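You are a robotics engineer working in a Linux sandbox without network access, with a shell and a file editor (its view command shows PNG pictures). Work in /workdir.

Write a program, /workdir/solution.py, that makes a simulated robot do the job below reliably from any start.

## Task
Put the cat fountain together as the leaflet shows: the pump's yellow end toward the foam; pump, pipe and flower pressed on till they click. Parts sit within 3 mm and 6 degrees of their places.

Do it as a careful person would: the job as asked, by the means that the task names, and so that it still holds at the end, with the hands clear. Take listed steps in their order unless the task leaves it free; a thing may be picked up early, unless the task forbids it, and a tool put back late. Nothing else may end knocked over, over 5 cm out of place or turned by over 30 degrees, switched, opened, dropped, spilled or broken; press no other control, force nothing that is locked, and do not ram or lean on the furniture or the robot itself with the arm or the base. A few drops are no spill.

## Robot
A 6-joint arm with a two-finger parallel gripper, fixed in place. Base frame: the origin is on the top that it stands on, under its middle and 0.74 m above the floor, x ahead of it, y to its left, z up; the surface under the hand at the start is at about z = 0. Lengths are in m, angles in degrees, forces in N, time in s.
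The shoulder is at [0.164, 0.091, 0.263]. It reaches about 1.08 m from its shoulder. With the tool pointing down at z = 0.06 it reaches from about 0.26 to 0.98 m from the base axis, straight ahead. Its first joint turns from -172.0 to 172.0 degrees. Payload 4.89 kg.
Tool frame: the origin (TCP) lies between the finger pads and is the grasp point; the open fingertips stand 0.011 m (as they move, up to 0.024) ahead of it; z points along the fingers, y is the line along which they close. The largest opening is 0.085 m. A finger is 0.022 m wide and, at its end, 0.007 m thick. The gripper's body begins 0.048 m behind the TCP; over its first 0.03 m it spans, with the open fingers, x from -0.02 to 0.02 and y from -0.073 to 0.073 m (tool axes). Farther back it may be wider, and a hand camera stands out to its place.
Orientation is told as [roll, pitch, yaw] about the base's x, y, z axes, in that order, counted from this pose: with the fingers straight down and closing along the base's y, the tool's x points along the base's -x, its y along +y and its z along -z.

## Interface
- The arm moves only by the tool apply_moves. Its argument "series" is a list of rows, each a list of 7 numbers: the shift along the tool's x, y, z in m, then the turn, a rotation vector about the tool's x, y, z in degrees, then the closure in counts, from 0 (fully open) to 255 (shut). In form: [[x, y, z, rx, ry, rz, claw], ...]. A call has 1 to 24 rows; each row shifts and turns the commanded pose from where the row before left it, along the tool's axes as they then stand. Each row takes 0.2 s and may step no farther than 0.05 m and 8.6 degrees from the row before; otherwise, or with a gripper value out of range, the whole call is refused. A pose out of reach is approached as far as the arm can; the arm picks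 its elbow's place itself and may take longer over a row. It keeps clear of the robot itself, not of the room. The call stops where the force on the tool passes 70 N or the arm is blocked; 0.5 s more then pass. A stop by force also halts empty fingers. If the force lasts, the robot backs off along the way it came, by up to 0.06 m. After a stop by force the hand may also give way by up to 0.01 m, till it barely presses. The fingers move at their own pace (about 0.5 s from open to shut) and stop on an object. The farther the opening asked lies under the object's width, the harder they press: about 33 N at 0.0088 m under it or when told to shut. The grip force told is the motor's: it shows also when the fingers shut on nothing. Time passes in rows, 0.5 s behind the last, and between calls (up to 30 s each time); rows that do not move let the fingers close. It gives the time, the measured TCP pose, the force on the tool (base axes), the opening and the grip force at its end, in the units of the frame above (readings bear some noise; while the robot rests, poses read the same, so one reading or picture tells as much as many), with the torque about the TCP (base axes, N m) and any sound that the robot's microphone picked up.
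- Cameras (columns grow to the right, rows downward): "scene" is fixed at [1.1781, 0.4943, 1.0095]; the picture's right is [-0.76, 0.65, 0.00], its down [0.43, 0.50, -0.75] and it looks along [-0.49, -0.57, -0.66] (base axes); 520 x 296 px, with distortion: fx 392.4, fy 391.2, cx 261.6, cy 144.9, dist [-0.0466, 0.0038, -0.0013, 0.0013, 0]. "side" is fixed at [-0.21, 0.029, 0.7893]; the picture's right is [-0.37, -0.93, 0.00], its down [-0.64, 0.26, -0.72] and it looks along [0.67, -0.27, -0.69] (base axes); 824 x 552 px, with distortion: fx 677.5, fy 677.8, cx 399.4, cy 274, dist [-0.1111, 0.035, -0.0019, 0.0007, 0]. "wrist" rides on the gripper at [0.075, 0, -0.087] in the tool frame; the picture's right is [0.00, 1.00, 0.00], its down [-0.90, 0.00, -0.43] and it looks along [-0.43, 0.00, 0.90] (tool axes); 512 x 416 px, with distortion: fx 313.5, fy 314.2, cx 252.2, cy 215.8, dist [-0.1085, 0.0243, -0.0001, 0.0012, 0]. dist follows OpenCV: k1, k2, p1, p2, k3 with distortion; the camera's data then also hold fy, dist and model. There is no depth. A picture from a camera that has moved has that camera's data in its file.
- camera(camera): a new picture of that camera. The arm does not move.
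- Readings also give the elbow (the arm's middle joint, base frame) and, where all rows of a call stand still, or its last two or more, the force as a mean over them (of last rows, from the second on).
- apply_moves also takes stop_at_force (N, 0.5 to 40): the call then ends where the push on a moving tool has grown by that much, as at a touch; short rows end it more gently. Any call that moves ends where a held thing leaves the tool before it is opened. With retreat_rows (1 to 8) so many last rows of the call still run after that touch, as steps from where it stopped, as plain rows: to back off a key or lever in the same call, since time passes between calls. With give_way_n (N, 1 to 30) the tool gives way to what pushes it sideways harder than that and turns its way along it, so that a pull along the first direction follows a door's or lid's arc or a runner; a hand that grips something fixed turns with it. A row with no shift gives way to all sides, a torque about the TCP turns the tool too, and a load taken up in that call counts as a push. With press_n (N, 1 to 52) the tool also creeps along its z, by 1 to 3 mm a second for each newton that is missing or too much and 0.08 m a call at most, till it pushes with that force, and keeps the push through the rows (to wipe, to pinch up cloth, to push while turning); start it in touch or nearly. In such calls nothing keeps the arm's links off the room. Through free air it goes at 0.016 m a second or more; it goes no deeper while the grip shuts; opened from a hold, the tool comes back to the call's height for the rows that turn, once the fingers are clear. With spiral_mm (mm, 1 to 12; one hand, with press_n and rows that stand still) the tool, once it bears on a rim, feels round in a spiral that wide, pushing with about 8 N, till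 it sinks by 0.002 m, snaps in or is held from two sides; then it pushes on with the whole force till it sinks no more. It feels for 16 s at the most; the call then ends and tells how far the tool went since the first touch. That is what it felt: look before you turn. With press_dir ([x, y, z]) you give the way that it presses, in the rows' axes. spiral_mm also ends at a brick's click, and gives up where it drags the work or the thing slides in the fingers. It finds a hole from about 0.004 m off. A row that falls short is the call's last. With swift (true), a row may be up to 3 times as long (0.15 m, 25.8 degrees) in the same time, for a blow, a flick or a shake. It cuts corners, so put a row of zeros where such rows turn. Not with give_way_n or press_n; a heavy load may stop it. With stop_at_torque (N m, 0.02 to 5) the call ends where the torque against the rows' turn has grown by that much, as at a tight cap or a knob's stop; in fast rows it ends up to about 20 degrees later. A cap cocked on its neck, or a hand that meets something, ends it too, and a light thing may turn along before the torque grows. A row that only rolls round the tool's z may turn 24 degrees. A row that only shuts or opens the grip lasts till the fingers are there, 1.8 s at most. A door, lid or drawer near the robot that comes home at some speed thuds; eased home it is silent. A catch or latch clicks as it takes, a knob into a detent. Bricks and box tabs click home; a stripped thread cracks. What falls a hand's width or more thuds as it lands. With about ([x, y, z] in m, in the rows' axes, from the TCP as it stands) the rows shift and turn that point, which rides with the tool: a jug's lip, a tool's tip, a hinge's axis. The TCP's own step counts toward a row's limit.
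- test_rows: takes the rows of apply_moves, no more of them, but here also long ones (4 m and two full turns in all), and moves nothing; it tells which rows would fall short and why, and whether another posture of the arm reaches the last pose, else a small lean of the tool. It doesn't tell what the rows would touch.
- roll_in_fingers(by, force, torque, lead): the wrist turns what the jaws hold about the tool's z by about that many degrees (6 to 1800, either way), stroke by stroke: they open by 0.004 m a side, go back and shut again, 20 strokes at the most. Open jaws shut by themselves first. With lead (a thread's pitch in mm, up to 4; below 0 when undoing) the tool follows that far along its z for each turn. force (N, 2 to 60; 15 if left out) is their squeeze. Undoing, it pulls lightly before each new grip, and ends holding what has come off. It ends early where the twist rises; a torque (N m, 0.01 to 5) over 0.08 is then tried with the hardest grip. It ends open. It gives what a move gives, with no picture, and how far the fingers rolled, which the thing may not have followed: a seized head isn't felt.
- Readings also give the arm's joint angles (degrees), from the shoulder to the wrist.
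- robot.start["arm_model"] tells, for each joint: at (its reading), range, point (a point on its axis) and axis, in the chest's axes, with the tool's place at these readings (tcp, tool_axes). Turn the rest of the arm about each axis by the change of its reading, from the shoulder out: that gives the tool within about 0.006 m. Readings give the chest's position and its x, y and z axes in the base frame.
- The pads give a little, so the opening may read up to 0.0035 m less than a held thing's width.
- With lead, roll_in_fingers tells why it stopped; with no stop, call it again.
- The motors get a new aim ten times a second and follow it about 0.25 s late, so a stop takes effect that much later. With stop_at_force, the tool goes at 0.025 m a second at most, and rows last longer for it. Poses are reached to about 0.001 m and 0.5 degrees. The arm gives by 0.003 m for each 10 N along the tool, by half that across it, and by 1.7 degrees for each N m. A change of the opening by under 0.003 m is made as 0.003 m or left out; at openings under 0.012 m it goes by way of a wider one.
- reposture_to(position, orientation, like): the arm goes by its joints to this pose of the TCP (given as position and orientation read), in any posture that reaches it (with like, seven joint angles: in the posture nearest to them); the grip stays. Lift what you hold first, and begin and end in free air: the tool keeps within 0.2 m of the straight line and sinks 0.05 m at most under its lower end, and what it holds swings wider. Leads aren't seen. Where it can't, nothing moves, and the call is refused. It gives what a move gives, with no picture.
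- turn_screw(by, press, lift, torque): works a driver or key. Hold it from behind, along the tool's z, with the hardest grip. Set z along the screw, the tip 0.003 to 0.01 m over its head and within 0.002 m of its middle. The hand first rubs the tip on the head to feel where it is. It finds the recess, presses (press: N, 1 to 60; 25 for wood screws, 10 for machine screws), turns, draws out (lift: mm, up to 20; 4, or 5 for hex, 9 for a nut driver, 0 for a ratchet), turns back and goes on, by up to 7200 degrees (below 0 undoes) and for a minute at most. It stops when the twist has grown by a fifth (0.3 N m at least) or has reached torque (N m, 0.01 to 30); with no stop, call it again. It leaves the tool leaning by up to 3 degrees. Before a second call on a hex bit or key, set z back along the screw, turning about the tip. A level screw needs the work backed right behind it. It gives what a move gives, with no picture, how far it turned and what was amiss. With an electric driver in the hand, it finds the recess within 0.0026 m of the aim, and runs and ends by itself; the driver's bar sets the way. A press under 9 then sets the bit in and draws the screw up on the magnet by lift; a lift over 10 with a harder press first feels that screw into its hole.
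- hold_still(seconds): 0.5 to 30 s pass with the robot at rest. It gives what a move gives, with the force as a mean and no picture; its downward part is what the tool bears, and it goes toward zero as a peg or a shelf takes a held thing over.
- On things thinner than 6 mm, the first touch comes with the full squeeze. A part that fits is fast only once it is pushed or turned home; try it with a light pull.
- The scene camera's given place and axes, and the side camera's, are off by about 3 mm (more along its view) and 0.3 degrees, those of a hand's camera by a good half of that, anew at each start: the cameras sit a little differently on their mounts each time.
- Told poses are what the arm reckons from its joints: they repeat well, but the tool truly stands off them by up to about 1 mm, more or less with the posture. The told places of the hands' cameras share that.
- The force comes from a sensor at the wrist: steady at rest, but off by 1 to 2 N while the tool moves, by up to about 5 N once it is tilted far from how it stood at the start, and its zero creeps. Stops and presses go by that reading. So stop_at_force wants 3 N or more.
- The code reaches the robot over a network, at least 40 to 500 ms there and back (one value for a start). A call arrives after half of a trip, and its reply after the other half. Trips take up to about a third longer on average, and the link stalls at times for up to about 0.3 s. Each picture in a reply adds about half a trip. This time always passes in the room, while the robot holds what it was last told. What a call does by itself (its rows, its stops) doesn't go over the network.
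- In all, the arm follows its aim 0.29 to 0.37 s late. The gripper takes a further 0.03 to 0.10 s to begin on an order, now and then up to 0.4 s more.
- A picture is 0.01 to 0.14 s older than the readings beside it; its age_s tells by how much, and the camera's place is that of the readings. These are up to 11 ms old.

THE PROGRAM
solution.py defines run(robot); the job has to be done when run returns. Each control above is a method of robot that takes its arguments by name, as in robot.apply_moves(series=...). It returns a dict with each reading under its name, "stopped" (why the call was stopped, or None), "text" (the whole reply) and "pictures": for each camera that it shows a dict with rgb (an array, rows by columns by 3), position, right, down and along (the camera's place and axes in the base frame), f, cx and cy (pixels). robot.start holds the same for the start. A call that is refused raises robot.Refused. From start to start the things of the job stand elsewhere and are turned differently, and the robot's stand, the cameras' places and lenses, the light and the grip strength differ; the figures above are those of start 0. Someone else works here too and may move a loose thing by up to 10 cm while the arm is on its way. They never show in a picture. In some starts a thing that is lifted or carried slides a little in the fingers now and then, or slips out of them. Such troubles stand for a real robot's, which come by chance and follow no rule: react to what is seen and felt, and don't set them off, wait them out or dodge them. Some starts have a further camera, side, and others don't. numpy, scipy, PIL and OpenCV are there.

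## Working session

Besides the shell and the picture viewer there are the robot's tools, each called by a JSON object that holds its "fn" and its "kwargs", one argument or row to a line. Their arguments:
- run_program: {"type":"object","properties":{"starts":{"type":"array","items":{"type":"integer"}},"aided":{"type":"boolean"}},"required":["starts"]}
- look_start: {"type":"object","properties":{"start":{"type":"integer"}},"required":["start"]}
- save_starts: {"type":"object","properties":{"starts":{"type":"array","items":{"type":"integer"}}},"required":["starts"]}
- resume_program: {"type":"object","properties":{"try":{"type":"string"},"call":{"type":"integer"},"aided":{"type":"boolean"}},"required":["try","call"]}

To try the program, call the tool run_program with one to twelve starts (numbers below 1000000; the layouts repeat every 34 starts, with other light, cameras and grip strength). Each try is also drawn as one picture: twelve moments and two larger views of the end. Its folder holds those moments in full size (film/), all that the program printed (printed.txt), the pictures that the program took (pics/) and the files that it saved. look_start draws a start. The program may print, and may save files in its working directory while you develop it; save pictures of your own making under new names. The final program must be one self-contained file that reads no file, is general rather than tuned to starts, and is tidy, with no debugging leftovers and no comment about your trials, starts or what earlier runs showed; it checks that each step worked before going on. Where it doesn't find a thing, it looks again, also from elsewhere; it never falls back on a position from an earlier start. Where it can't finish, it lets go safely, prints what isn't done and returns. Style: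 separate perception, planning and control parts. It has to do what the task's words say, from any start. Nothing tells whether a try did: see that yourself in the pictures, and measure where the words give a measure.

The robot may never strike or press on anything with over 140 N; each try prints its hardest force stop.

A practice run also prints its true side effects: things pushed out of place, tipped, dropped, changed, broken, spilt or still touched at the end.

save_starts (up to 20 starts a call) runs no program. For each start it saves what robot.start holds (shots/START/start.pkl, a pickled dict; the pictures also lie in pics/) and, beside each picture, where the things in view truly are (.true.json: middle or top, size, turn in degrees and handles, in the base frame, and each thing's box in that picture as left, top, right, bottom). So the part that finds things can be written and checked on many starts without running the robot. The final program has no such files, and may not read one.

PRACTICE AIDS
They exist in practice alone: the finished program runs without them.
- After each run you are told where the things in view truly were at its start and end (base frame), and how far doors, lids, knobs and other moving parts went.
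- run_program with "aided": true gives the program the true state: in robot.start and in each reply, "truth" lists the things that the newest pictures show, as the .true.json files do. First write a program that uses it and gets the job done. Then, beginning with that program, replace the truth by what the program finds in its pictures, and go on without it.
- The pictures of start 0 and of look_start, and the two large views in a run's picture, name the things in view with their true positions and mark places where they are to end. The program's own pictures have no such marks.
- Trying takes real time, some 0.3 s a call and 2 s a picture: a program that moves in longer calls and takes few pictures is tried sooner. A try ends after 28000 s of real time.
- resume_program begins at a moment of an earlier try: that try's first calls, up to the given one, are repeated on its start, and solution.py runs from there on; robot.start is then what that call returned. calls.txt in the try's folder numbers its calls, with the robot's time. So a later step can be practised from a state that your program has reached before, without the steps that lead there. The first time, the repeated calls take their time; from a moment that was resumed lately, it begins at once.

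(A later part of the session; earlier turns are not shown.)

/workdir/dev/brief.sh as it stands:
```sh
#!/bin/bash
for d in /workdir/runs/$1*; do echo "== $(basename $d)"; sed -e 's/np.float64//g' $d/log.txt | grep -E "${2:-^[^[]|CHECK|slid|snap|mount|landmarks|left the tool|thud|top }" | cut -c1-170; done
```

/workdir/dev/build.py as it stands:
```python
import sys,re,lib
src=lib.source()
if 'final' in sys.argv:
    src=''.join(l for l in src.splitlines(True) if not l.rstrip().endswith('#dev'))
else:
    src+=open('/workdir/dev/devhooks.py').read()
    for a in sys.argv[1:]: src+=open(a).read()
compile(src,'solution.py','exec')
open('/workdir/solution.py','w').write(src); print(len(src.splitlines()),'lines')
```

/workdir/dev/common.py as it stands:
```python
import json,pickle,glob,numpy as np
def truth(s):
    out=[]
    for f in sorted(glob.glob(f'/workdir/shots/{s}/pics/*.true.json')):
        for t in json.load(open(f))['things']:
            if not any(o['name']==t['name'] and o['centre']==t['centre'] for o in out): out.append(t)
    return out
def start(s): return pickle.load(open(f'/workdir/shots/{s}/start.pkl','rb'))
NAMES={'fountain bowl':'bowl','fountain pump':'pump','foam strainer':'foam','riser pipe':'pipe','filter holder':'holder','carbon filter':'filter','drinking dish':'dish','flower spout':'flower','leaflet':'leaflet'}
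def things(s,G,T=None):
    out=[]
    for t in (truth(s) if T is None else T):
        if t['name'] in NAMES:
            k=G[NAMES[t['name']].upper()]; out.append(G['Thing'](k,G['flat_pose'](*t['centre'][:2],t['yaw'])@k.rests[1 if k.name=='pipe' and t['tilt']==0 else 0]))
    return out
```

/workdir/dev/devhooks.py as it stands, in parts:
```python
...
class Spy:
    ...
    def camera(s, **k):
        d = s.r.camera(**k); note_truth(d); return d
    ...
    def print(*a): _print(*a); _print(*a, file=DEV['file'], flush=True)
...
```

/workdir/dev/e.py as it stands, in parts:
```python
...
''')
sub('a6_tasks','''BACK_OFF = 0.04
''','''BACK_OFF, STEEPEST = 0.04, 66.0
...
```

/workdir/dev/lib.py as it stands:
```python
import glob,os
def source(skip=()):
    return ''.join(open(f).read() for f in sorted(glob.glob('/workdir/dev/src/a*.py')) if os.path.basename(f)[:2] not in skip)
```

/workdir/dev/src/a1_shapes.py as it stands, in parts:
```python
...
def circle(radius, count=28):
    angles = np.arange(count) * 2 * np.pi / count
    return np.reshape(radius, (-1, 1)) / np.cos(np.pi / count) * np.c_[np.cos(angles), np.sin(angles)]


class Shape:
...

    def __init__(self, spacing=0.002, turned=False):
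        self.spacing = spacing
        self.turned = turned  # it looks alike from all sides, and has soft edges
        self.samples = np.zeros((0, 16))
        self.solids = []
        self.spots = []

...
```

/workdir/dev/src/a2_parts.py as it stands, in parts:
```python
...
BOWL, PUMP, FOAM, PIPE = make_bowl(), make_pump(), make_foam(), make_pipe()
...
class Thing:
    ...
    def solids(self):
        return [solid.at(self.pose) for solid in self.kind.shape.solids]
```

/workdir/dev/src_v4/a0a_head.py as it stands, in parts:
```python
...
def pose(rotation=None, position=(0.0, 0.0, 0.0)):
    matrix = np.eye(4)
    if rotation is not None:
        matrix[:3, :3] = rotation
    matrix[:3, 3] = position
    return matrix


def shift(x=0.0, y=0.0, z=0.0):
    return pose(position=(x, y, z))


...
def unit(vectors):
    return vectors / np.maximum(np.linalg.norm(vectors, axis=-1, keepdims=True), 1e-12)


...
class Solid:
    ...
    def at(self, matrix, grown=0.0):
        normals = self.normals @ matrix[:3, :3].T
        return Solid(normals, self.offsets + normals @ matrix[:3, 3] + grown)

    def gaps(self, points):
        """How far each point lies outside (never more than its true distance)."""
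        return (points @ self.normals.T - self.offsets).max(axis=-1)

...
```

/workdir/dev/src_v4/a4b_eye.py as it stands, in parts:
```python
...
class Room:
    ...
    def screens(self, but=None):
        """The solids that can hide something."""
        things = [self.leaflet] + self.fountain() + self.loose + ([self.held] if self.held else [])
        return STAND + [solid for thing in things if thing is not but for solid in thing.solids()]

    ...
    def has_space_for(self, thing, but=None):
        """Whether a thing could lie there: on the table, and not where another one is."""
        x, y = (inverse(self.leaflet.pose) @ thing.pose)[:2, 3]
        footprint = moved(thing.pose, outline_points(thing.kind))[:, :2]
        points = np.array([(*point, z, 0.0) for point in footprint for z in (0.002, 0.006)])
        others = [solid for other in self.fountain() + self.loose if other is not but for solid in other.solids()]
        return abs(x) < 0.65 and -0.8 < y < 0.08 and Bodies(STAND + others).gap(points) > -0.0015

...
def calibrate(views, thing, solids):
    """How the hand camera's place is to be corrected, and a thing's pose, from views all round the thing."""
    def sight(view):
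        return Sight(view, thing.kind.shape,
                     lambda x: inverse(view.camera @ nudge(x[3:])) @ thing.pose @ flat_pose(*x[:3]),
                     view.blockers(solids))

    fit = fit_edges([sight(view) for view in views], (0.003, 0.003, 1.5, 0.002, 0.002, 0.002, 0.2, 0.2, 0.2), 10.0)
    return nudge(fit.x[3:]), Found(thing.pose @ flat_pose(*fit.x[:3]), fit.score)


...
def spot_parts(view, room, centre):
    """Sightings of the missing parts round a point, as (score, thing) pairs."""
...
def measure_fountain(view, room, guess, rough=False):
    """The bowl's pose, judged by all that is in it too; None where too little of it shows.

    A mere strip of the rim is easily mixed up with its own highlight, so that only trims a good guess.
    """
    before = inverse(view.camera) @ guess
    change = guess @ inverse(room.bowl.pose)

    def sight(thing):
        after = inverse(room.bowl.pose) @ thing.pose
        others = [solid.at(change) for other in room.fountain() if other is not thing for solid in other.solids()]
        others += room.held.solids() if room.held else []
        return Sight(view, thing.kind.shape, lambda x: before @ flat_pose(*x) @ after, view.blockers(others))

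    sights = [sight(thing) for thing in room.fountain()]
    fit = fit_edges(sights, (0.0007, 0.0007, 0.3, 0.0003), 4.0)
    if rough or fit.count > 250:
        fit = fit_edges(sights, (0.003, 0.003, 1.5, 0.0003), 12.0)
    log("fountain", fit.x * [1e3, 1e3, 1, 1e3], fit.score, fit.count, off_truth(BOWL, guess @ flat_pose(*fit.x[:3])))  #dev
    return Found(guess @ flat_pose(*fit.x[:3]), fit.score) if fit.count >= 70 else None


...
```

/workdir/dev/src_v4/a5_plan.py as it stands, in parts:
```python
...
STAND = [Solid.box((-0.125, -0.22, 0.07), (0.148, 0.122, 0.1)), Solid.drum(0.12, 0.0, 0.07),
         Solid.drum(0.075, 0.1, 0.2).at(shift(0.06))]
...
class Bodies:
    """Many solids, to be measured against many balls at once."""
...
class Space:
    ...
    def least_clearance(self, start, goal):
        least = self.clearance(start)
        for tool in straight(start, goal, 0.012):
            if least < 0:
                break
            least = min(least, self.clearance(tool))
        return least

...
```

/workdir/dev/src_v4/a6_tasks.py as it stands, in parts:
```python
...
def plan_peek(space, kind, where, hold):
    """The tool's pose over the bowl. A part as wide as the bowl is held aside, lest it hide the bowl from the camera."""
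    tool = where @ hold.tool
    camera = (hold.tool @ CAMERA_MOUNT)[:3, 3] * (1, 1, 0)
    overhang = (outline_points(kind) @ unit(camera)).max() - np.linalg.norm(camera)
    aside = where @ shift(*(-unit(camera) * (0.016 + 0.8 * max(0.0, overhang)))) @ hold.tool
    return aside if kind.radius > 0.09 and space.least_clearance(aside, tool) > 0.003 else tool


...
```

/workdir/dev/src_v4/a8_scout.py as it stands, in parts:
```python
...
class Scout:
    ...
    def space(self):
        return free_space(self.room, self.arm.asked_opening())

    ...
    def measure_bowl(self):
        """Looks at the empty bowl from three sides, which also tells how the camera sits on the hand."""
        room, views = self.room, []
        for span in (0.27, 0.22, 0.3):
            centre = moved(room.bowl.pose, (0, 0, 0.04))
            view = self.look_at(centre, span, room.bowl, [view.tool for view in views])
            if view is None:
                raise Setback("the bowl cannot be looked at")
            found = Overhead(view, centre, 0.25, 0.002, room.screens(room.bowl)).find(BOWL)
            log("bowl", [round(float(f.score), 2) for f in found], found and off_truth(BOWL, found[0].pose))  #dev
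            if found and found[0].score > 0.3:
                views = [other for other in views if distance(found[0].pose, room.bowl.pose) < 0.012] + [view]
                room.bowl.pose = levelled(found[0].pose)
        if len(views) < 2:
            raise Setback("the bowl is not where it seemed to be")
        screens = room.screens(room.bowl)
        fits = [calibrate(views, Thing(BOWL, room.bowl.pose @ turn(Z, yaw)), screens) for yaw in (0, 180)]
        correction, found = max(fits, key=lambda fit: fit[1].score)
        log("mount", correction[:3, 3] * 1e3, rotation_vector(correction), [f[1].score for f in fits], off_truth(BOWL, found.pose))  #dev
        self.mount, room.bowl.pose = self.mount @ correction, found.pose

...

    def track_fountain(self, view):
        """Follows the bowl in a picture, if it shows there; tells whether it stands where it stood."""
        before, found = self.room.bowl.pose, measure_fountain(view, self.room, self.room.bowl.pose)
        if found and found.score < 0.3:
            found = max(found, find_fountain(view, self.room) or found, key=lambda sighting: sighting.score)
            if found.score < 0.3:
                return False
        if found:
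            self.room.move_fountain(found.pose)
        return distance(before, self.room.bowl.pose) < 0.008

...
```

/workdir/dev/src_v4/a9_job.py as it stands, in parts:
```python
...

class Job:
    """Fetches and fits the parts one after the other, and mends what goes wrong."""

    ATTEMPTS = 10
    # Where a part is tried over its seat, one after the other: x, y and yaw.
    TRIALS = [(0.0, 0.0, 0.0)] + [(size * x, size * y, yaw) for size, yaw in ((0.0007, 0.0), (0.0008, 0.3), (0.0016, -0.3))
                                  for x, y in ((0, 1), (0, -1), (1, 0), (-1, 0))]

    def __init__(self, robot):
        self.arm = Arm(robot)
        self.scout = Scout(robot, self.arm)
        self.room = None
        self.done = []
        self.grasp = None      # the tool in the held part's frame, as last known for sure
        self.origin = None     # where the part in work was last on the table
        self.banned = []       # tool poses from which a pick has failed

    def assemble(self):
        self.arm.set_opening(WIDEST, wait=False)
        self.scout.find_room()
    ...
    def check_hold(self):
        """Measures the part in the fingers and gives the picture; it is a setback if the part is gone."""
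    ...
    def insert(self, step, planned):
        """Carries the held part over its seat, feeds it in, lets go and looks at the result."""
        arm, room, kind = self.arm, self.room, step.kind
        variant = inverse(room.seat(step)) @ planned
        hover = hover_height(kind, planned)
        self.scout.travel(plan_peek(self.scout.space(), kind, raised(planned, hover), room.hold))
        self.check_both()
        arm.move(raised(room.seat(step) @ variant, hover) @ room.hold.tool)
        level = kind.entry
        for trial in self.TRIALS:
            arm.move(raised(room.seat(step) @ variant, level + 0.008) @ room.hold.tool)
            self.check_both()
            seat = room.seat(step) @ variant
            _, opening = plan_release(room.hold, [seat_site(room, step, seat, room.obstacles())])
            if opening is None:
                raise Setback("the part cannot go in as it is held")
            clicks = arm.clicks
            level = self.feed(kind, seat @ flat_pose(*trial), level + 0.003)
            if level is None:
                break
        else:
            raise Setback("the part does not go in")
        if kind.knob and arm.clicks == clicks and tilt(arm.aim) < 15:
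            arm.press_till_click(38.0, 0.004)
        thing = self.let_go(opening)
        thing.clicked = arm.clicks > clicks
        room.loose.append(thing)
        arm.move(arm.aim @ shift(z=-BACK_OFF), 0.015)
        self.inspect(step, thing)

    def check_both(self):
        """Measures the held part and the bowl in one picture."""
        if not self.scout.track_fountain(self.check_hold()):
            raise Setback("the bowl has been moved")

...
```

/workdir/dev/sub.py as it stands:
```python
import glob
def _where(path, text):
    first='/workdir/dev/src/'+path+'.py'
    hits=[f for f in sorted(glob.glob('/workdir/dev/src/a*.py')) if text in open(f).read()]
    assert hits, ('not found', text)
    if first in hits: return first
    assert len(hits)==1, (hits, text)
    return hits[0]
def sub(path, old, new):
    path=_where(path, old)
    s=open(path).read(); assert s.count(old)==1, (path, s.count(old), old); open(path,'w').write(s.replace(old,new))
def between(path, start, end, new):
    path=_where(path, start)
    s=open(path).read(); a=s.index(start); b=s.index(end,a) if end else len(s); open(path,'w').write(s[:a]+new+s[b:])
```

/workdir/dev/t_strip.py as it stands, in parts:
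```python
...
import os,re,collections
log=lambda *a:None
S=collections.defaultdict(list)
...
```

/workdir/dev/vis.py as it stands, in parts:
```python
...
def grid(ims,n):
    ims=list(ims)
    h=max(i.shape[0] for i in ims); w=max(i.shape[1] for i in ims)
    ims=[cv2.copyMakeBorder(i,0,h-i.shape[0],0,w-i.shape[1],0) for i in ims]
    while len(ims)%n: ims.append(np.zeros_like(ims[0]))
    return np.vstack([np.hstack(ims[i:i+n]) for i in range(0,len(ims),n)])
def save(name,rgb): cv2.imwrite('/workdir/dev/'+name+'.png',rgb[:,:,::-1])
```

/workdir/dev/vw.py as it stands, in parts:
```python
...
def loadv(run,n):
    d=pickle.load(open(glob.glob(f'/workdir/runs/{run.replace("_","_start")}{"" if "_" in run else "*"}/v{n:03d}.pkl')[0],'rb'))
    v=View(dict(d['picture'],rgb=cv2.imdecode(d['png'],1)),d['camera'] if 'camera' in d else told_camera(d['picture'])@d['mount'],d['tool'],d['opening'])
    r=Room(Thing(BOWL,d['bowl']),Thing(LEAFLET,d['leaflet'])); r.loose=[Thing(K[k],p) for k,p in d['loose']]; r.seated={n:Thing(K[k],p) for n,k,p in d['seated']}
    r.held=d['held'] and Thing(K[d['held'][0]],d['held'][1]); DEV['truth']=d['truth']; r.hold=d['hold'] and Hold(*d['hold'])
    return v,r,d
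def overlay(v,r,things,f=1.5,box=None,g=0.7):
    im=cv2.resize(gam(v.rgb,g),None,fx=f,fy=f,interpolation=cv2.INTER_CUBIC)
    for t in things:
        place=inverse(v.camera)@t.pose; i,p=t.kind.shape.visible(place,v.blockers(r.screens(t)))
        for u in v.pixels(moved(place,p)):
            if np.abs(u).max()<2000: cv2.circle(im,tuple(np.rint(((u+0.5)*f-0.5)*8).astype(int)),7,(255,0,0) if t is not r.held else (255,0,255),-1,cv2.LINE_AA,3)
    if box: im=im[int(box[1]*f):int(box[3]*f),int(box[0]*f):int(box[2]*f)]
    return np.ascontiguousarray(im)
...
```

```bash
cd /workdir/dev && sed -i 's/^log=lambda \*a:None$/import vw; vw.log=log=lambda *a:None/' t_strip.py t_cal.py t_cal2.py && python3 - <<'E'
from sub import *
sub('a4b_eye','(0.003, 0.003, 1.5, 0.002, 0.002, 0.002, 0.2, 0.2, 0.2), 10.0)','(0.003, 0.003, 1.5, 0.002, 0.002, 0.003, 0.2, 0.2, 0.2), 12.0)')
sub('a4b_eye','''    A mere strip of the rim is easily mixed up with its own highlight, so that only trims a good guess.
''','''    A mere strip of the rim tells little, so it only trims the guess, unless that is rough.
''')
sub('a8_scout','from three sides','from several sides')
sub('a8_scout','for span in (0.27, 0.22, 0.3):','for span in (0.27, 0.22, 0.36, 0.19):')
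sub('a8_scout','''    def track_fountain(self, view):
        """Follows the bowl in a picture, if it shows there; tells whether it stands where it stood."""
        before, found = self.room.bowl.pose, measure_fountain(view, self.room, self.room.bowl.pose)''','''    def track_fountain(self, view, rough=False):
        """Follows the bowl in a picture, if it shows there; tells whether it stands where it stood."""
        before, found = self.room.bowl.pose, measure_fountain(view, self.room, self.room.bowl.pose, rough)''')
sub('a6_tasks','''    aside = where @ shift(*(-unit(camera) * (0.016 + 0.8 * max(0.0, overhang)))) @ hold.tool
    return aside if kind.radius > 0.09 and space.least_clearance(aside, tool) > 0.003 else tool
''','''    asides = [where @ shift(*(-unit(camera) * (gap + 0.8 * max(0.0, overhang)))) @ hold.tool
              for gap in (0.035, 0.016) if kind.radius > 0.09]
    return next((aside for aside in asides if space.least_clearance(aside, tool) > 0.003), tool)
''')
sub('a9_job','''room.hold))
        self.check_both()
''','''room.hold))
        self.check_both(rough=True)
''')
sub('a9_job','''    def check_both(self):
        """Measures the held part and the bowl in one picture."""
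        if not self.scout.track_fountain(self.check_hold()):''','''    def check_both(self, rough=False):
        """Measures the held part and the bowl in one picture."""
        if not self.scout.track_fountain(self.check_hold(), rough):''')
between('a9_job','    TRIALS = [','\n    def __init__','''    TRIALS = [(0.0, 0.0, 0.0)] + [(*point, yaw) for size, count, yaw in ((0.0005, 4, 0.0), (0.0006, 4, 0.3),
                                                                         (0.0015, 8, -0.3), (0.0025, 8, 0.0))
                                  for point in np.roll(circle(size, count), -count // 4, axis=0)]
''')
E
python3 - <<'E'
import sys; sys.path.insert(0,'/workdir/dev')
import lib; exec(lib.source()); print(np.round(np.array(Job.TRIALS)*(1e3,1e3,1),2).tolist())
E
```

```text
[[0.0, 0.0, 0.0], [0.0, 0.71, 0.0], [-0.71, 0.0, 0.0], [-0.0, -0.71, 0.0], [0.71, 0.0, 0.0], [0.0, 0.85, 0.3], [-0.85, 0.0, 0.3], [-0.0, -0.85, 0.3], [0.85, 0.0, 0.3], [0.0, 1.62, -0.3], [-1.15, 1.15, -0.3], [-1.62, 0.0, -0.3], [-1.15, -1.15, -0.3], [-0.0, -1.62, -0.3], [1.15, -1.15, -0.3], [1.62, 0.0, -0.3], [1.15, 1.15, -0.3], [0.0, 2.71, 0.0], [-1.91, 1.91, 0.0], [-2.71, 0.0, 0.0], [-1.91, -1.91, 0.0], [-0.0, -2.71, 0.0], [1.91, -1.91, 0.0], [2.71, 0.0, 0.0], [1.91, 1.91, 0.0]]
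```

```bash
cd /workdir/dev && python3 - <<'E'
from sub import *
between('a9_job','    # Where a part is tried over','\n    def __init__','')
sub('a9_job','''class Job:
''','''# Where a part is tried over its seat, one after the other: x, y and yaw.
AROUND = ((0, 1), (0, -1), (1, 0), (-1, 0), (0.7, 0.7), (-0.7, -0.7), (0.7, -0.7), (-0.7, 0.7))
RINGS = ((0.0, 1, 0.0), (0.0007, 4, 0.0), (0.0008, 4, 0.3), (0.0016, 8, -0.3), (0.0027, 8, 0.0))
TRIALS = [(size * x, size * y, yaw) for size, count, yaw in RINGS for x, y in AROUND[:count]]


class Job:
''')
sub('a9_job','self.TRIALS','TRIALS')
E
sed -n 1,25p src/a9_job.py; cat t_admit.py; python3 - <<'E'
import sys; sys.path.insert(0,'/workdir/dev')
from vw import *
ims=[]
for n in (5,7,8):
    v,r,d=loadv('021_60',n); r.loose=[]
    S=[(s,t) for s,t in spot_parts(v,r,(v.camera@shift(z=.42))[:3,3]) if t.kind is PIPE and s>.24]
    print(n,[(round(s,2),t.pose[:3,3].round(3),t.pose[2,2].round()) for s,t in S])
    ims.append(overlay(v,r,[t for s,t in S],1.0))
save('a',grid(ims,3))
E
```

```text
# ======================================================================================
# Control: the job
# ======================================================================================

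# Where a part is tried over its seat, one after the other: x, y and yaw.
AROUND = ((0, 1), (0, -1), (1, 0), (-1, 0), (0.7, 0.7), (-0.7, -0.7), (0.7, -0.7), (-0.7, 0.7))
RINGS = ((0.0, 1, 0.0), (0.0007, 4, 0.0), (0.0008, 4, 0.3), (0.0016, 8, -0.3), (0.0027, 8, 0.0))
TRIALS = [(size * x, size * y, yaw) for size, count, yaw in RINGS for x, y in AROUND[:count]]


class Job:
    """Fetches and fits the parts one after the other, and mends what goes wrong."""

    ATTEMPTS = 10

    def __init__(self, robot):
        self.arm = Arm(robot)
        self.scout = Scout(robot, self.arm)
        self.room = None
        self.done = []
        self.grasp = None      # the tool in the held part's frame, as last known for sure
        self.origin = None     # where the part in work was last on the table
        self.banned = []       # tool poses from which a pick has failed

    def assemble(self):
import sys,glob,json; A=sys.argv; sys.argv=['x']
exec(open('/workdir/dev/vw.py').read().split("if __name__")[0])
def log(*a): pass
seen=set()
for path in sorted(sum((glob.glob('/workdir/runs/'+p.replace('_','_start')+'*') for p in A[1:]),[]),reverse=True):
    run=path.split('/')[-1].replace('_start','_'); st=run.split('_')[1]
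    if st in seen or not glob.glob(path+'/v008.pkl'): continue
    seen.add(st); truth={}; views=[]
    try:
      for n in range(1,20):
        v,r,d=loadv(run,n)
        if 'search' in d['label']: views.append((v,r,d))
        elif views: break
        for k,x in d['truth'].items(): truth[k]=truth.get(k,[])+x
    except Exception as e: print(run,'skip',e); continue
    r=loadv(run,n)[1]; r.seated={}; r.held=None; S=[]; DEV['truth']=truth
    for v,_,d in views[:8]:
        r.loose=[]; c=v.camera; S+=spot_parts(v,r,c[:3,3]+c[:3,2]*(0.03-c[2,3])/c[2,2])
    def err(t):
        o=off_truth(t.kind,t.pose); o=list(map(float,o.split(','))) if o else [999,0,0]
        return 0 if np.hypot(*o[:2])<8 and abs(o[2])<25 else 1 if np.hypot(*o[:2])<45 else 2
    r.loose=[]; r.admit(S); got=list(r.loose); s=''
    for k in (PUMP,FOAM,PIPE,HOLDER,FILTER,DISH,FLOWER):
        r.loose=[t for t in got if t.kind is not k and err(t)==0]
        b=[max([sc for sc,t in S if t.kind is k and err(t)==e and r.has_space_for(t)],default=0) for e in (0,1,2)]
        s+=f' {k.name[:4]} {b[0]:.2f} {b[1]:.2f} {b[2]:.2f}|'.replace('0.','.')
    print(run,len(views),s,[t.kind.name for t in got if err(t)],flush=True)
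[0] spot [('flower', 0.77, '-1.2,1.3,-0'), ('pipe', 0.56, '0.5,-3.3,3'), ('pipe', 0.43, '45.4,-154.6,3'), ('pipe', 0.34, '112.5,-203.4,-97'), ('pipe', 0.3, '59.4,-69.1,-6'), ('pipe', 0.25, '26.9,-246.5,171'), ('pipe', 0.25, '70.1,-67.5,-6'), ('holder', 0.66, '0.9,2.3,0'), ('filter', 0.79, '-0.7,-0.2,-0'), ('filter', 0.66, '3.7,2.3,-0')]
5 [(np.float64(0.56), array([ 0.24, -0.07,  0.  ]), np.float64(1.0)), (np.float64(0.43), array([ 0.29, -0.22, -0.  ]), np.float64(1.0)), (np.float64(0.34), array([ 0.36, -0.31,  0.01]), np.float64(-0.0)), (np.float64(0.3), array([ 0.34, -0.13,  0.01]), np.float64(-0.0)), (np.float64(0.25), array([ 0.23, -0.32,  0.01]), np.float64(-0.0)), (np.float64(0.25), array([ 0.35, -0.13,  0.01]), np.float64(-0.0))]
[0] spot [('pipe', 0.45, '-139.8,195.9,3')]
7 [(np.float64(0.45), array([0.1 , 0.13, 0.  ]), np.float64(1.0))]
[0] spot [('dish', 0.28, '-507.8,104.8,-87'), ('dish', 0.27, '2.3,-17.4,-6'), ('pipe', 0.31, '91.4,-239.4,-3'), ('pipe', 0.3, '86.1,-241.4,7'), ('pipe', 0.26, '97.7,-98.2,-98'), ('pipe', 0.21, '115.3,-212.3,-92'), ('pipe', 0.21, '54.2,-166.8,3'), ('holder', 0.68, '-1.4,1.9,-0'), ('filter', 0.29, '0.1,1.5,-0')]
8 [(np.float64(0.31), array([ 0.37, -0.3 ,  0.01]), np.float64(-0.0)), (np.float64(0.3), array([ 0.36, -0.3 ,  0.01]), np.float64(-0.0)), (np.float64(0.26), array([ 0.34, -0.2 ,  0.01]), np.float64(-0.0))]
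```

View /workdir/dev/a.png

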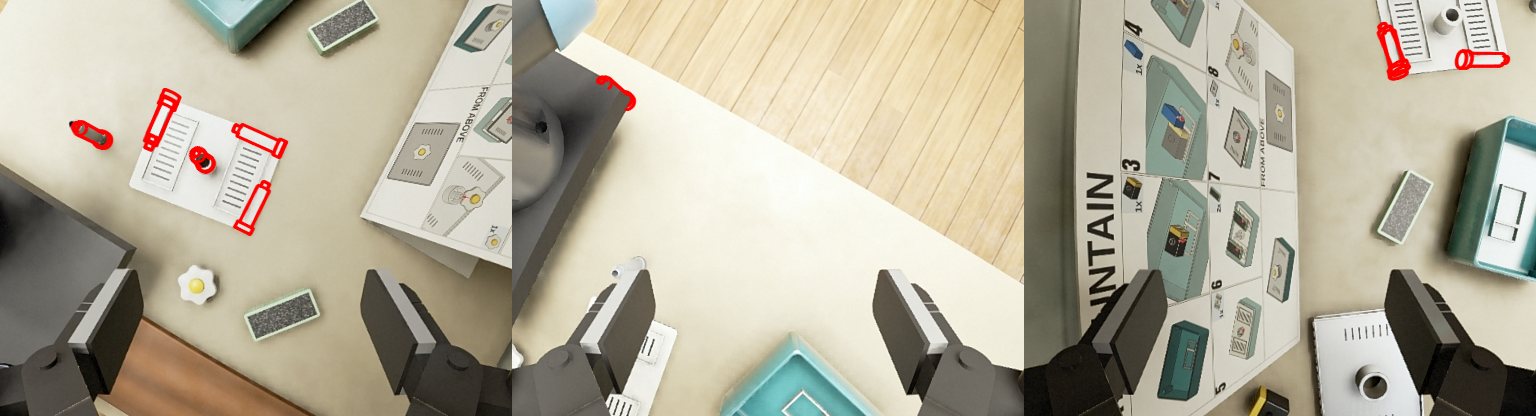

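```bash
cd /workdir/dev && python3 - <<'E'
from sub import *
sub('a4b_eye','''        """Whether a thing could lie there: on the table, and not where another one is."""''','''        """Whether a thing could lie there: on the table, away from the robot's stand, and not where another one is."""''')
sub('a4b_eye','''        return abs(x) < 0.65 and -0.8 < y < 0.08 and Bodies(STAND + others).gap(points) > -0.0015''','''        return (abs(x) < 0.65 and -0.8 < y < 0.08 and STAND[0].gaps(np.r_[thing.pose[:2, 3], 0.08]) > 0.02
                and Bodies(others).gap(points) > -0.0015)''')
from common import *
import lib; exec(lib.source())
print(sorted(round(float(STAND[0].gaps(np.r_[t.pose[:2,3],.08]))*1e3) for s in range(34) for t in things(s,globals()))[:8])
E
python3 build.py
```

```text
[-1, 22, 22, 28, 66, 67, 67, 73]
2194 lines
```

{"fn": "run_program", "kwargs": {
  "starts": [60,58],
  "aided": true
}}

```text
start 60: the program ran to its end; ended at 577 s after 253 calls; force stops 0; side effects: none; picture: runs/022_start60/film.png
truly, at the start (base frame, m): fountain bowl middle [0.557, -0.133, 0.035], turned -15.0 degrees; foam strainer middle [0.77, -0.213, 0.014], turned -28.0 degrees; filter holder middle [0.286, -0.225, 0.015], turned -81.0 degrees; carbon filter middle [0.561, -0.295, 0.008], turned 62.0 degrees; carbon filter middle [0.157, -0.423, 0.008], turned -128.0 degrees; drinking dish middle [0.807, -0.34, 0.017], turned 6.0 degrees; fountain pump middle [0.847, -0.485, 0.02], turned -118.0 degrees; riser pipe middle [0.242, -0.067, 0.038], turned -168.0 degrees; flower spout middle [0.135, -0.3, 0.014], turned -109.0 degrees; long oak board middle [-0.02, -0.37, 0.008], turned 179.0 degrees; leaflet middle [0.543, -0.542, 0.133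], turned -179.0 degrees
truly, at the end (base frame, m): fountain bowl middle [0.557, -0.133, 0.035], turned -15.0 degrees; foam strainer middle [0.596, -0.144, 0.02], turned 166.0 degrees; filter holder middle [0.556, -0.133, 0.063], turned -15.0 degrees; carbon filter middle [0.61, -0.147, 0.06], turned -15.0 degrees; carbon filter middle [0.504, -0.119, 0.06], turned -15.0 degrees; drinking dish middle [0.557, -0.133, 0.081], turned -15.0 degrees; fountain pump middle [0.557, -0.133, 0.026], turned -15.0 degrees; riser pipe middle [0.557, -0.133, 0.076], turned -151.0 degrees; flower spout middle [0.557, -0.133, 0.118], turned -15.0 degrees; leaflet middle [0.543, -0.542, 0.133], turned -179.0 degrees
pump: there is no way to take the part there
pump: there is no way to take the part there
The fountain is put together.

start 58: the program ran to its end; ended at 381 s after 214 calls; force stops 0; side effects: none; picture: runs/022_start58/film.png
truly, at the start (base frame, m): fountain bowl middle [0.588, -0.182, 0.035], turned 164.0 degrees; foam strainer middle [0.781, -0.27, 0.014], turned 60.0 degrees; filter holder middle [0.297, -0.17, 0.015], turned -162.0 degrees; carbon filter middle [0.533, -0.398, 0.008], turned 171.0 degrees; carbon filter middle [0.309, -0.462, 0.008], turned -29.0 degrees; drinking dish middle [0.714, -0.424, 0.017], turned 171.0 degrees; fountain pump middle [0.913, -0.341, 0.02], turned 142.0 degrees; riser pipe middle [0.394, -0.36, 0.011], turned -70.0 degrees; flower spout middle [0.162, -0.474, 0.014], turned 93.0 degrees
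truly, at the end (base frame, m): fountain bowl middle [0.588, -0.182, 0.035], turned 164.0 degrees; foam strainer middle [0.55, -0.171, 0.02], turned -16.0 degrees; filter holder middle [0.588, -0.181, 0.063], turned 164.0 degrees; carbon filter middle [0.535, -0.167, 0.06], turned 164.0 degrees; carbon filter middle [0.641, -0.197, 0.06], turned -16.0 degrees; drinking dish middle [0.588, -0.183, 0.081], turned 163.0 degrees; fountain pump middle [0.588, -0.182, 0.026], turned 164.0 degrees; riser pipe middle [0.588, -0.182, 0.076], turned 150.0 degrees; flower spout middle [0.588, -0.182, 0.118], turned 164.0 degrees
filter holder: the part has been moved
The fountain is put together.
```

```bash
cd /workdir/dev && python3 - <<'E'
from common import *
import lib; exec(lib.source())
for g,s,n,p in sorted((round(float(STAND[0].gaps(np.r_[t.pose[:2,3],.08]))*1e3),s,t.kind.name,t.pose[:3,3].round(3).tolist()) for s in range(34) for t in things(s,globals()))[:7]: print(g,s,n,p)
E
./brief.sh 022 'mount|touch|CHECK|PLAN pump|^[^[]|slid' | cut -c1-150
```

```text
-1 0 pipe [0.093, -0.219, 0.012]
22 4 pipe [0.17, -0.229, 0.012]
22 31 pipe [0.17, -0.134, 0.012]
28 19 foam [0.163, -0.248, 0.0]
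66 7 flower [0.16, -0.286, 0.0]
67 21 pipe [0.184, -0.287, 0.0]
67 25 pipe [0.169, -0.287, 0.0]
== 022_start58
[29] mount [-1.25 -0.32  0.73] [-0.34  0.44  0.04] [(0.7142473553898623), (0.5191219070870905)] -0.4,0.0,-0
[76] PLAN pump True 0.06 4.99 5.0
[110] touch pump [0.21 0.42 0.98] [ 0.1  -0.08  0.16] [ 0.6 -0.4  2. ] True
[121] CHECK pump [-0.57  0.14 -0.  ] [ 0.    0.   -0.02] 0.52 [ 0.78 -1.15 -0.46] [-2.53 -2.7   0.41] 0.57 True
[148] touch foam [ 0.28  0.43 -0.21] [-0.01 -0.16 -0.01] [ 0.  -0.2  0.8] True
[152] CHECK foam [0.82 0.01 0.  ] [0.   0.   0.07] 0.71 [7.71 0.12 0.27] [  0.25 -16.26   0.18] 0.81 False
[180] touch pipe [ 0.07 -0.03  1.83] [-0.14 -0.02 -0.09] [1.1 0.6 2.1] True
[184] CHECK pipe [ 1.48 -0.04  0.  ] [0.   0.   0.12] 0.52 [-0.15 -0.14  1.68] [-0.15 -0.25 -0.08] 0.57 False
filter holder: the part has been moved
[234] touch holder [ 0.45 -0.11 21.93] [ 0.11  0.06 -0.32] [ 0.   0.2 -1.2] True
[242] touch holder [-0.24  0.45  0.56] [ 0.16 -0.02  0.1 ] [ 0.  -0.1  1.7] True
[246] CHECK filter holder [0.28 0.96 0.  ] [0.   0.   0.11] 0.73 [0.24 1.05 0.98] [-0.12 -0.14  0.13] 0.75 False
[271] touch filter [0.35 0.39 0.35] [-0.05 -0.2   0.03] [ 0.  -0.5  0.6] True
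[275] CHECK first filter [-0.35 -0.29  0.  ] [0. 0. 0.] 0.8 [-0.34 -0.11 -0.72] [ 0.61 -0.03  0.03] 0.82 False
[303] touch filter [-0.51 -0.09  0.26] [0.08 0.1  0.2 ] [-0.3 -0.7  0.8] True
[307] CHECK second filter [-0.66 -1.14  0.  ] [0.   0.   0.11] 0.8 [-0.74 -0.98 -0.77] [0.44 0.28 0.12] 0.81 False
[334] touch dish [-0.21  0.25 -0.14] [-0.16  0.27 -0.05] [ 0.2  0.1 -1.4] True
[339] CHECK dish [-0.13  0.24  0.  ] [ 0.    0.   -0.15] 0.72 [-1.    0.61 -0.96] [-0.01  0.97  0.14] 0.71 False
[366] touch flower [-0.34  0.17  1.44] [-0.23 -0.18 -0.06] [-0.1 -0.2  1.4] True
[376] CHECK flower [-0.17 -0.71 -0.  ] [0.   0.   0.54] 0.55 [-0.27 -1.13 -0.69] [-0.59 -0.27  0.6 ] 0.56 True
The fountain is put together.
== 022_start60
[35] mount [ 1.32 -2.72  3.25] [-0.02 -0.37 -0.01] [(0.7459251663149865), (0.549004934361647)] 0.7,1.0,0
pump: there is no way to take the part there
pump: there is no way to take the part there
[219] PLAN pump True 0.75 15.01 15.0
[252] touch pump [-0.33  0.45  2.63] [-0.02 -0.04  0.04] [-0.4  1.2 -0.5] True
[265] CHECK pump [-0.09  0.02  0.  ] [ 0.    0.   -0.17] 0.65 [ 1.98  0.43 -0.51] [ 0.49 -4.32 -0.96] 0.7 True
[301] touch foam [ 0.2  -0.05 -0.2 ] [-0.19  0.07  0.11] [0.1 0.3 1.8] True
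[306] CHECK foam [ 0.01 -0.35  0.  ] [0.   0.   0.35] 0.64 [-6.76 -0.88  0.79] [-0.28 16.4   0.41] 0.83 False
[343] touch pipe [ 0.12 -0.17  1.19] [-0.24  0.04  0.08] [0.  0.1 1.1] True
[348] CHECK pipe [-0.29 -0.34  0.  ] [0.   0.   0.04] 0.67 [-0.53 -0.5   2.29] [-0.31  0.55  0.12] 0.72 False
[404] touch holder [-0.09  0.32  0.85] [ 0.06  0.13 -0.06] [-0.1  0.3 -0.2] True
[409] CHECK filter holder [0.79 0.35 0.  ] [0.   0.   0.01] 0.85 [0.74 0.29 0.48] [-0.01 -0.14 -0.02] 0.85 False
[441] touch filter [0.23 0.6  0.21] [0.15 0.1  0.08] [0.7 0.4 1. ] True
[446] CHECK first filter [-0.57  0.23  0.  ] [0.   0.   0.13] 0.77 [-0.55  0.04 -0.87] [-0.39 -0.02  0.11] 0.79 False
[480] touch filter [ 0.15 -0.47  0.23] [ 0.03 -0.    0.05] [-0.7  0.7  1.3] True
[485] CHECK second filter [ 0.72 -0.22  0.  ] [0.   0.   0.11] 0.73 [ 1.91 -0.28 -0.11] [-0.18 -4.74  0.13] 0.75 False
[521] touch dish [ 0.36 -0.05 -0.06] [-0.18 -0.05  0.16] [-0.5  0.4 -1.2] True
[526] CHECK dish [-0.53  0.12  0.  ] [0.   0.   0.09] 0.79 [-0.17  0.32  0.24] [ 0.63 -0.35  0.23] 0.79 False
[558] touch flower [-0.28  0.11  1.54] [ 0.09  0.04 -0.06] [0.2 0.3 1.2] True
[571] CHECK flower [-0.    0.28  0.  ] [ 0.    0.   -0.07] 0.64 [0.32 0.3  0.19] [ 0.38 -0.99 -0.26] 0.66 True
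The fountain is put together.
```

```bash
cd /workdir/dev && python3 - <<'E'
from sub import *
sub('a4b_eye','''on the table, away from the robot's stand, and not where another one is."""''','''on the table, and not where another one is."""''')
sub('a4b_eye','''        return (abs(x) < 0.65 and -0.8 < y < 0.08 and STAND[0].gaps(np.r_[thing.pose[:2, 3], 0.08]) > 0.02
                and Bodies(others).gap(points) > -0.0015)''','''        return abs(x) < 0.65 and -0.8 < y < 0.08 and Bodies(STAND + others).gap(points) > -0.0015''')
sub('a4b_eye','''        return STAND + [solid for thing in things if thing is not but for solid in thing.solids()]''','''        stand = [solid.at(np.eye(4), 0.005) for solid in STAND]
        return stand + [solid for thing in things if thing is not but for solid in thing.solids()]''')
E
timeout 550 python3 t_admit.py 021 022_58 020 015 2>&1 | cut -c1-200
```

```text
022_58 5  pump .60 .24 .00| foam .74 .00 .09| pipe .37 .29 .22| hold .69 .11 .04| filt .79 .00 .06| dish .55 .00 .12| flow .64 .00 .00| []
021_60 6  pump .78 .25 .13| foam .83 .00 .36| pipe .56 .00 .16| hold .68 .27 .16| filt .80 .00 .10| dish .58 .27 .20| flow .77 .00 .00| []
020_59 16  pump .67 .16 .13| foam .78 .00 .07| pipe .45 .29 .18| hold .60 .29 .21| filt .80 .24 .06| dish .67 .34 .22| flow .73 .00 .04| []
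020_57 4  pump .58 .26 .14| foam .81 .00 .09| pipe .41 .30 .19| hold .66 .00 .00| filt .82 .00 .06| dish .67 .21 .00| flow .42 .00 .00| []
020_56 2  pump .49 .36 .00| foam .82 .00 .00| pipe .49 .27 .08| hold .66 .33 .00| filt .75 .00 .00| dish .47 .00 .00| flow .68 .00 .00| []
020_54 4  pump .59 .21 .00| foam .74 .00 .24| pipe .40 .30 .11| hold .68 .00 .05| filt .78 .00 .03| dish .61 .00 .16| flow .67 .00 .00| []
020_53 3  pump .68 .00 .13| foam .72 .00 .33| pipe .47 .34 .06| hold .65 .27 .10| filt .77 .00 .00| dish .41 .00 .00| flow .69 .00 .00| []
020_52 3  pump .63 .25 .00| foam .56 .00 .05| pipe .40 .30 .03| hold .63 .31 .07| filt .74 .00 .05| dish .55 .00 .17| flow .64 .00 .00| []
020_50 3  pump .71 .00 .00| foam .67 .00 .05| pipe .48 .28 .18| hold .53 .23 .10| filt .83 .00 .08| dish .64 .00 .19| flow .81 .00 .00| []
020_49 3  pump .71 .34 .00| foam .76 .00 .27| pipe .45 .39 .00| hold .68 .15 .14| filt .82 .00 .00| dish .67 .00 .00| flow .70 .00 .00| []
020_42 5  pump .39 .23 .09| foam .73 .00 .05| pipe .47 .31 .00| hold .68 .00 .04| filt .76 .19 .05| dish .61 .04 .00| flow .65 .00 .00| []
015_48 12  pump .72 .00 .00| foam .81 .15 .20| pipe .23 .17 .06| hold .72 .33 .10| filt .76 .21 .07| dish .56 .17 .27| flow .49 .00 .00| []
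015_47 3  pump .64 .00 .00| foam .83 .00 .07| pipe .00 .21 .14| hold .68 .34 .00| filt .81 .00 .12| dish .59 .00 .00| flow .71 .00 .00| []
015_46 2  pump .65 .00 .10| foam .80 .00 .06| pipe .41 .31 .00| hold .69 .12 .08| filt .79 .00 .00| dish .56 .00 .00| flow .80 .00 .00| []
015_45 3  pump .68 .37 .00| foam .70 .36 .00| pipe .57 .41 .00| hold .77 .15 .12| filt .82 .00 .09| dish .46 .00 .19| flow .80 .00 .00| []
015_44 3  pump .70 .00 .00| foam .79 .26 .00| pipe .51 .37 .16| hold .74 .20 .11| filt .77 .35 .05| dish .60 .00 .22| flow .73 .00 .00| []
015_35 6  pump .74 .25 .07| foam .79 .00 .22| pipe .45 .33 .28| hold .67 .47 .17| filt .84 .26 .00| dish .70 .00 .13| flow .80 .00 .00| []
015_34 2  pump .75 .00 .00| foam .82 .28 .00| pipe .00 .00 .00| hold .71 .10 .00| filt .81 .00 .00| dish .55 .00 .00| flow .77 .00 .00| []
```

```bash
cd /workdir/dev && python3 build.py && cp -r src/* src_v4/
```

```text
2194 lines
```

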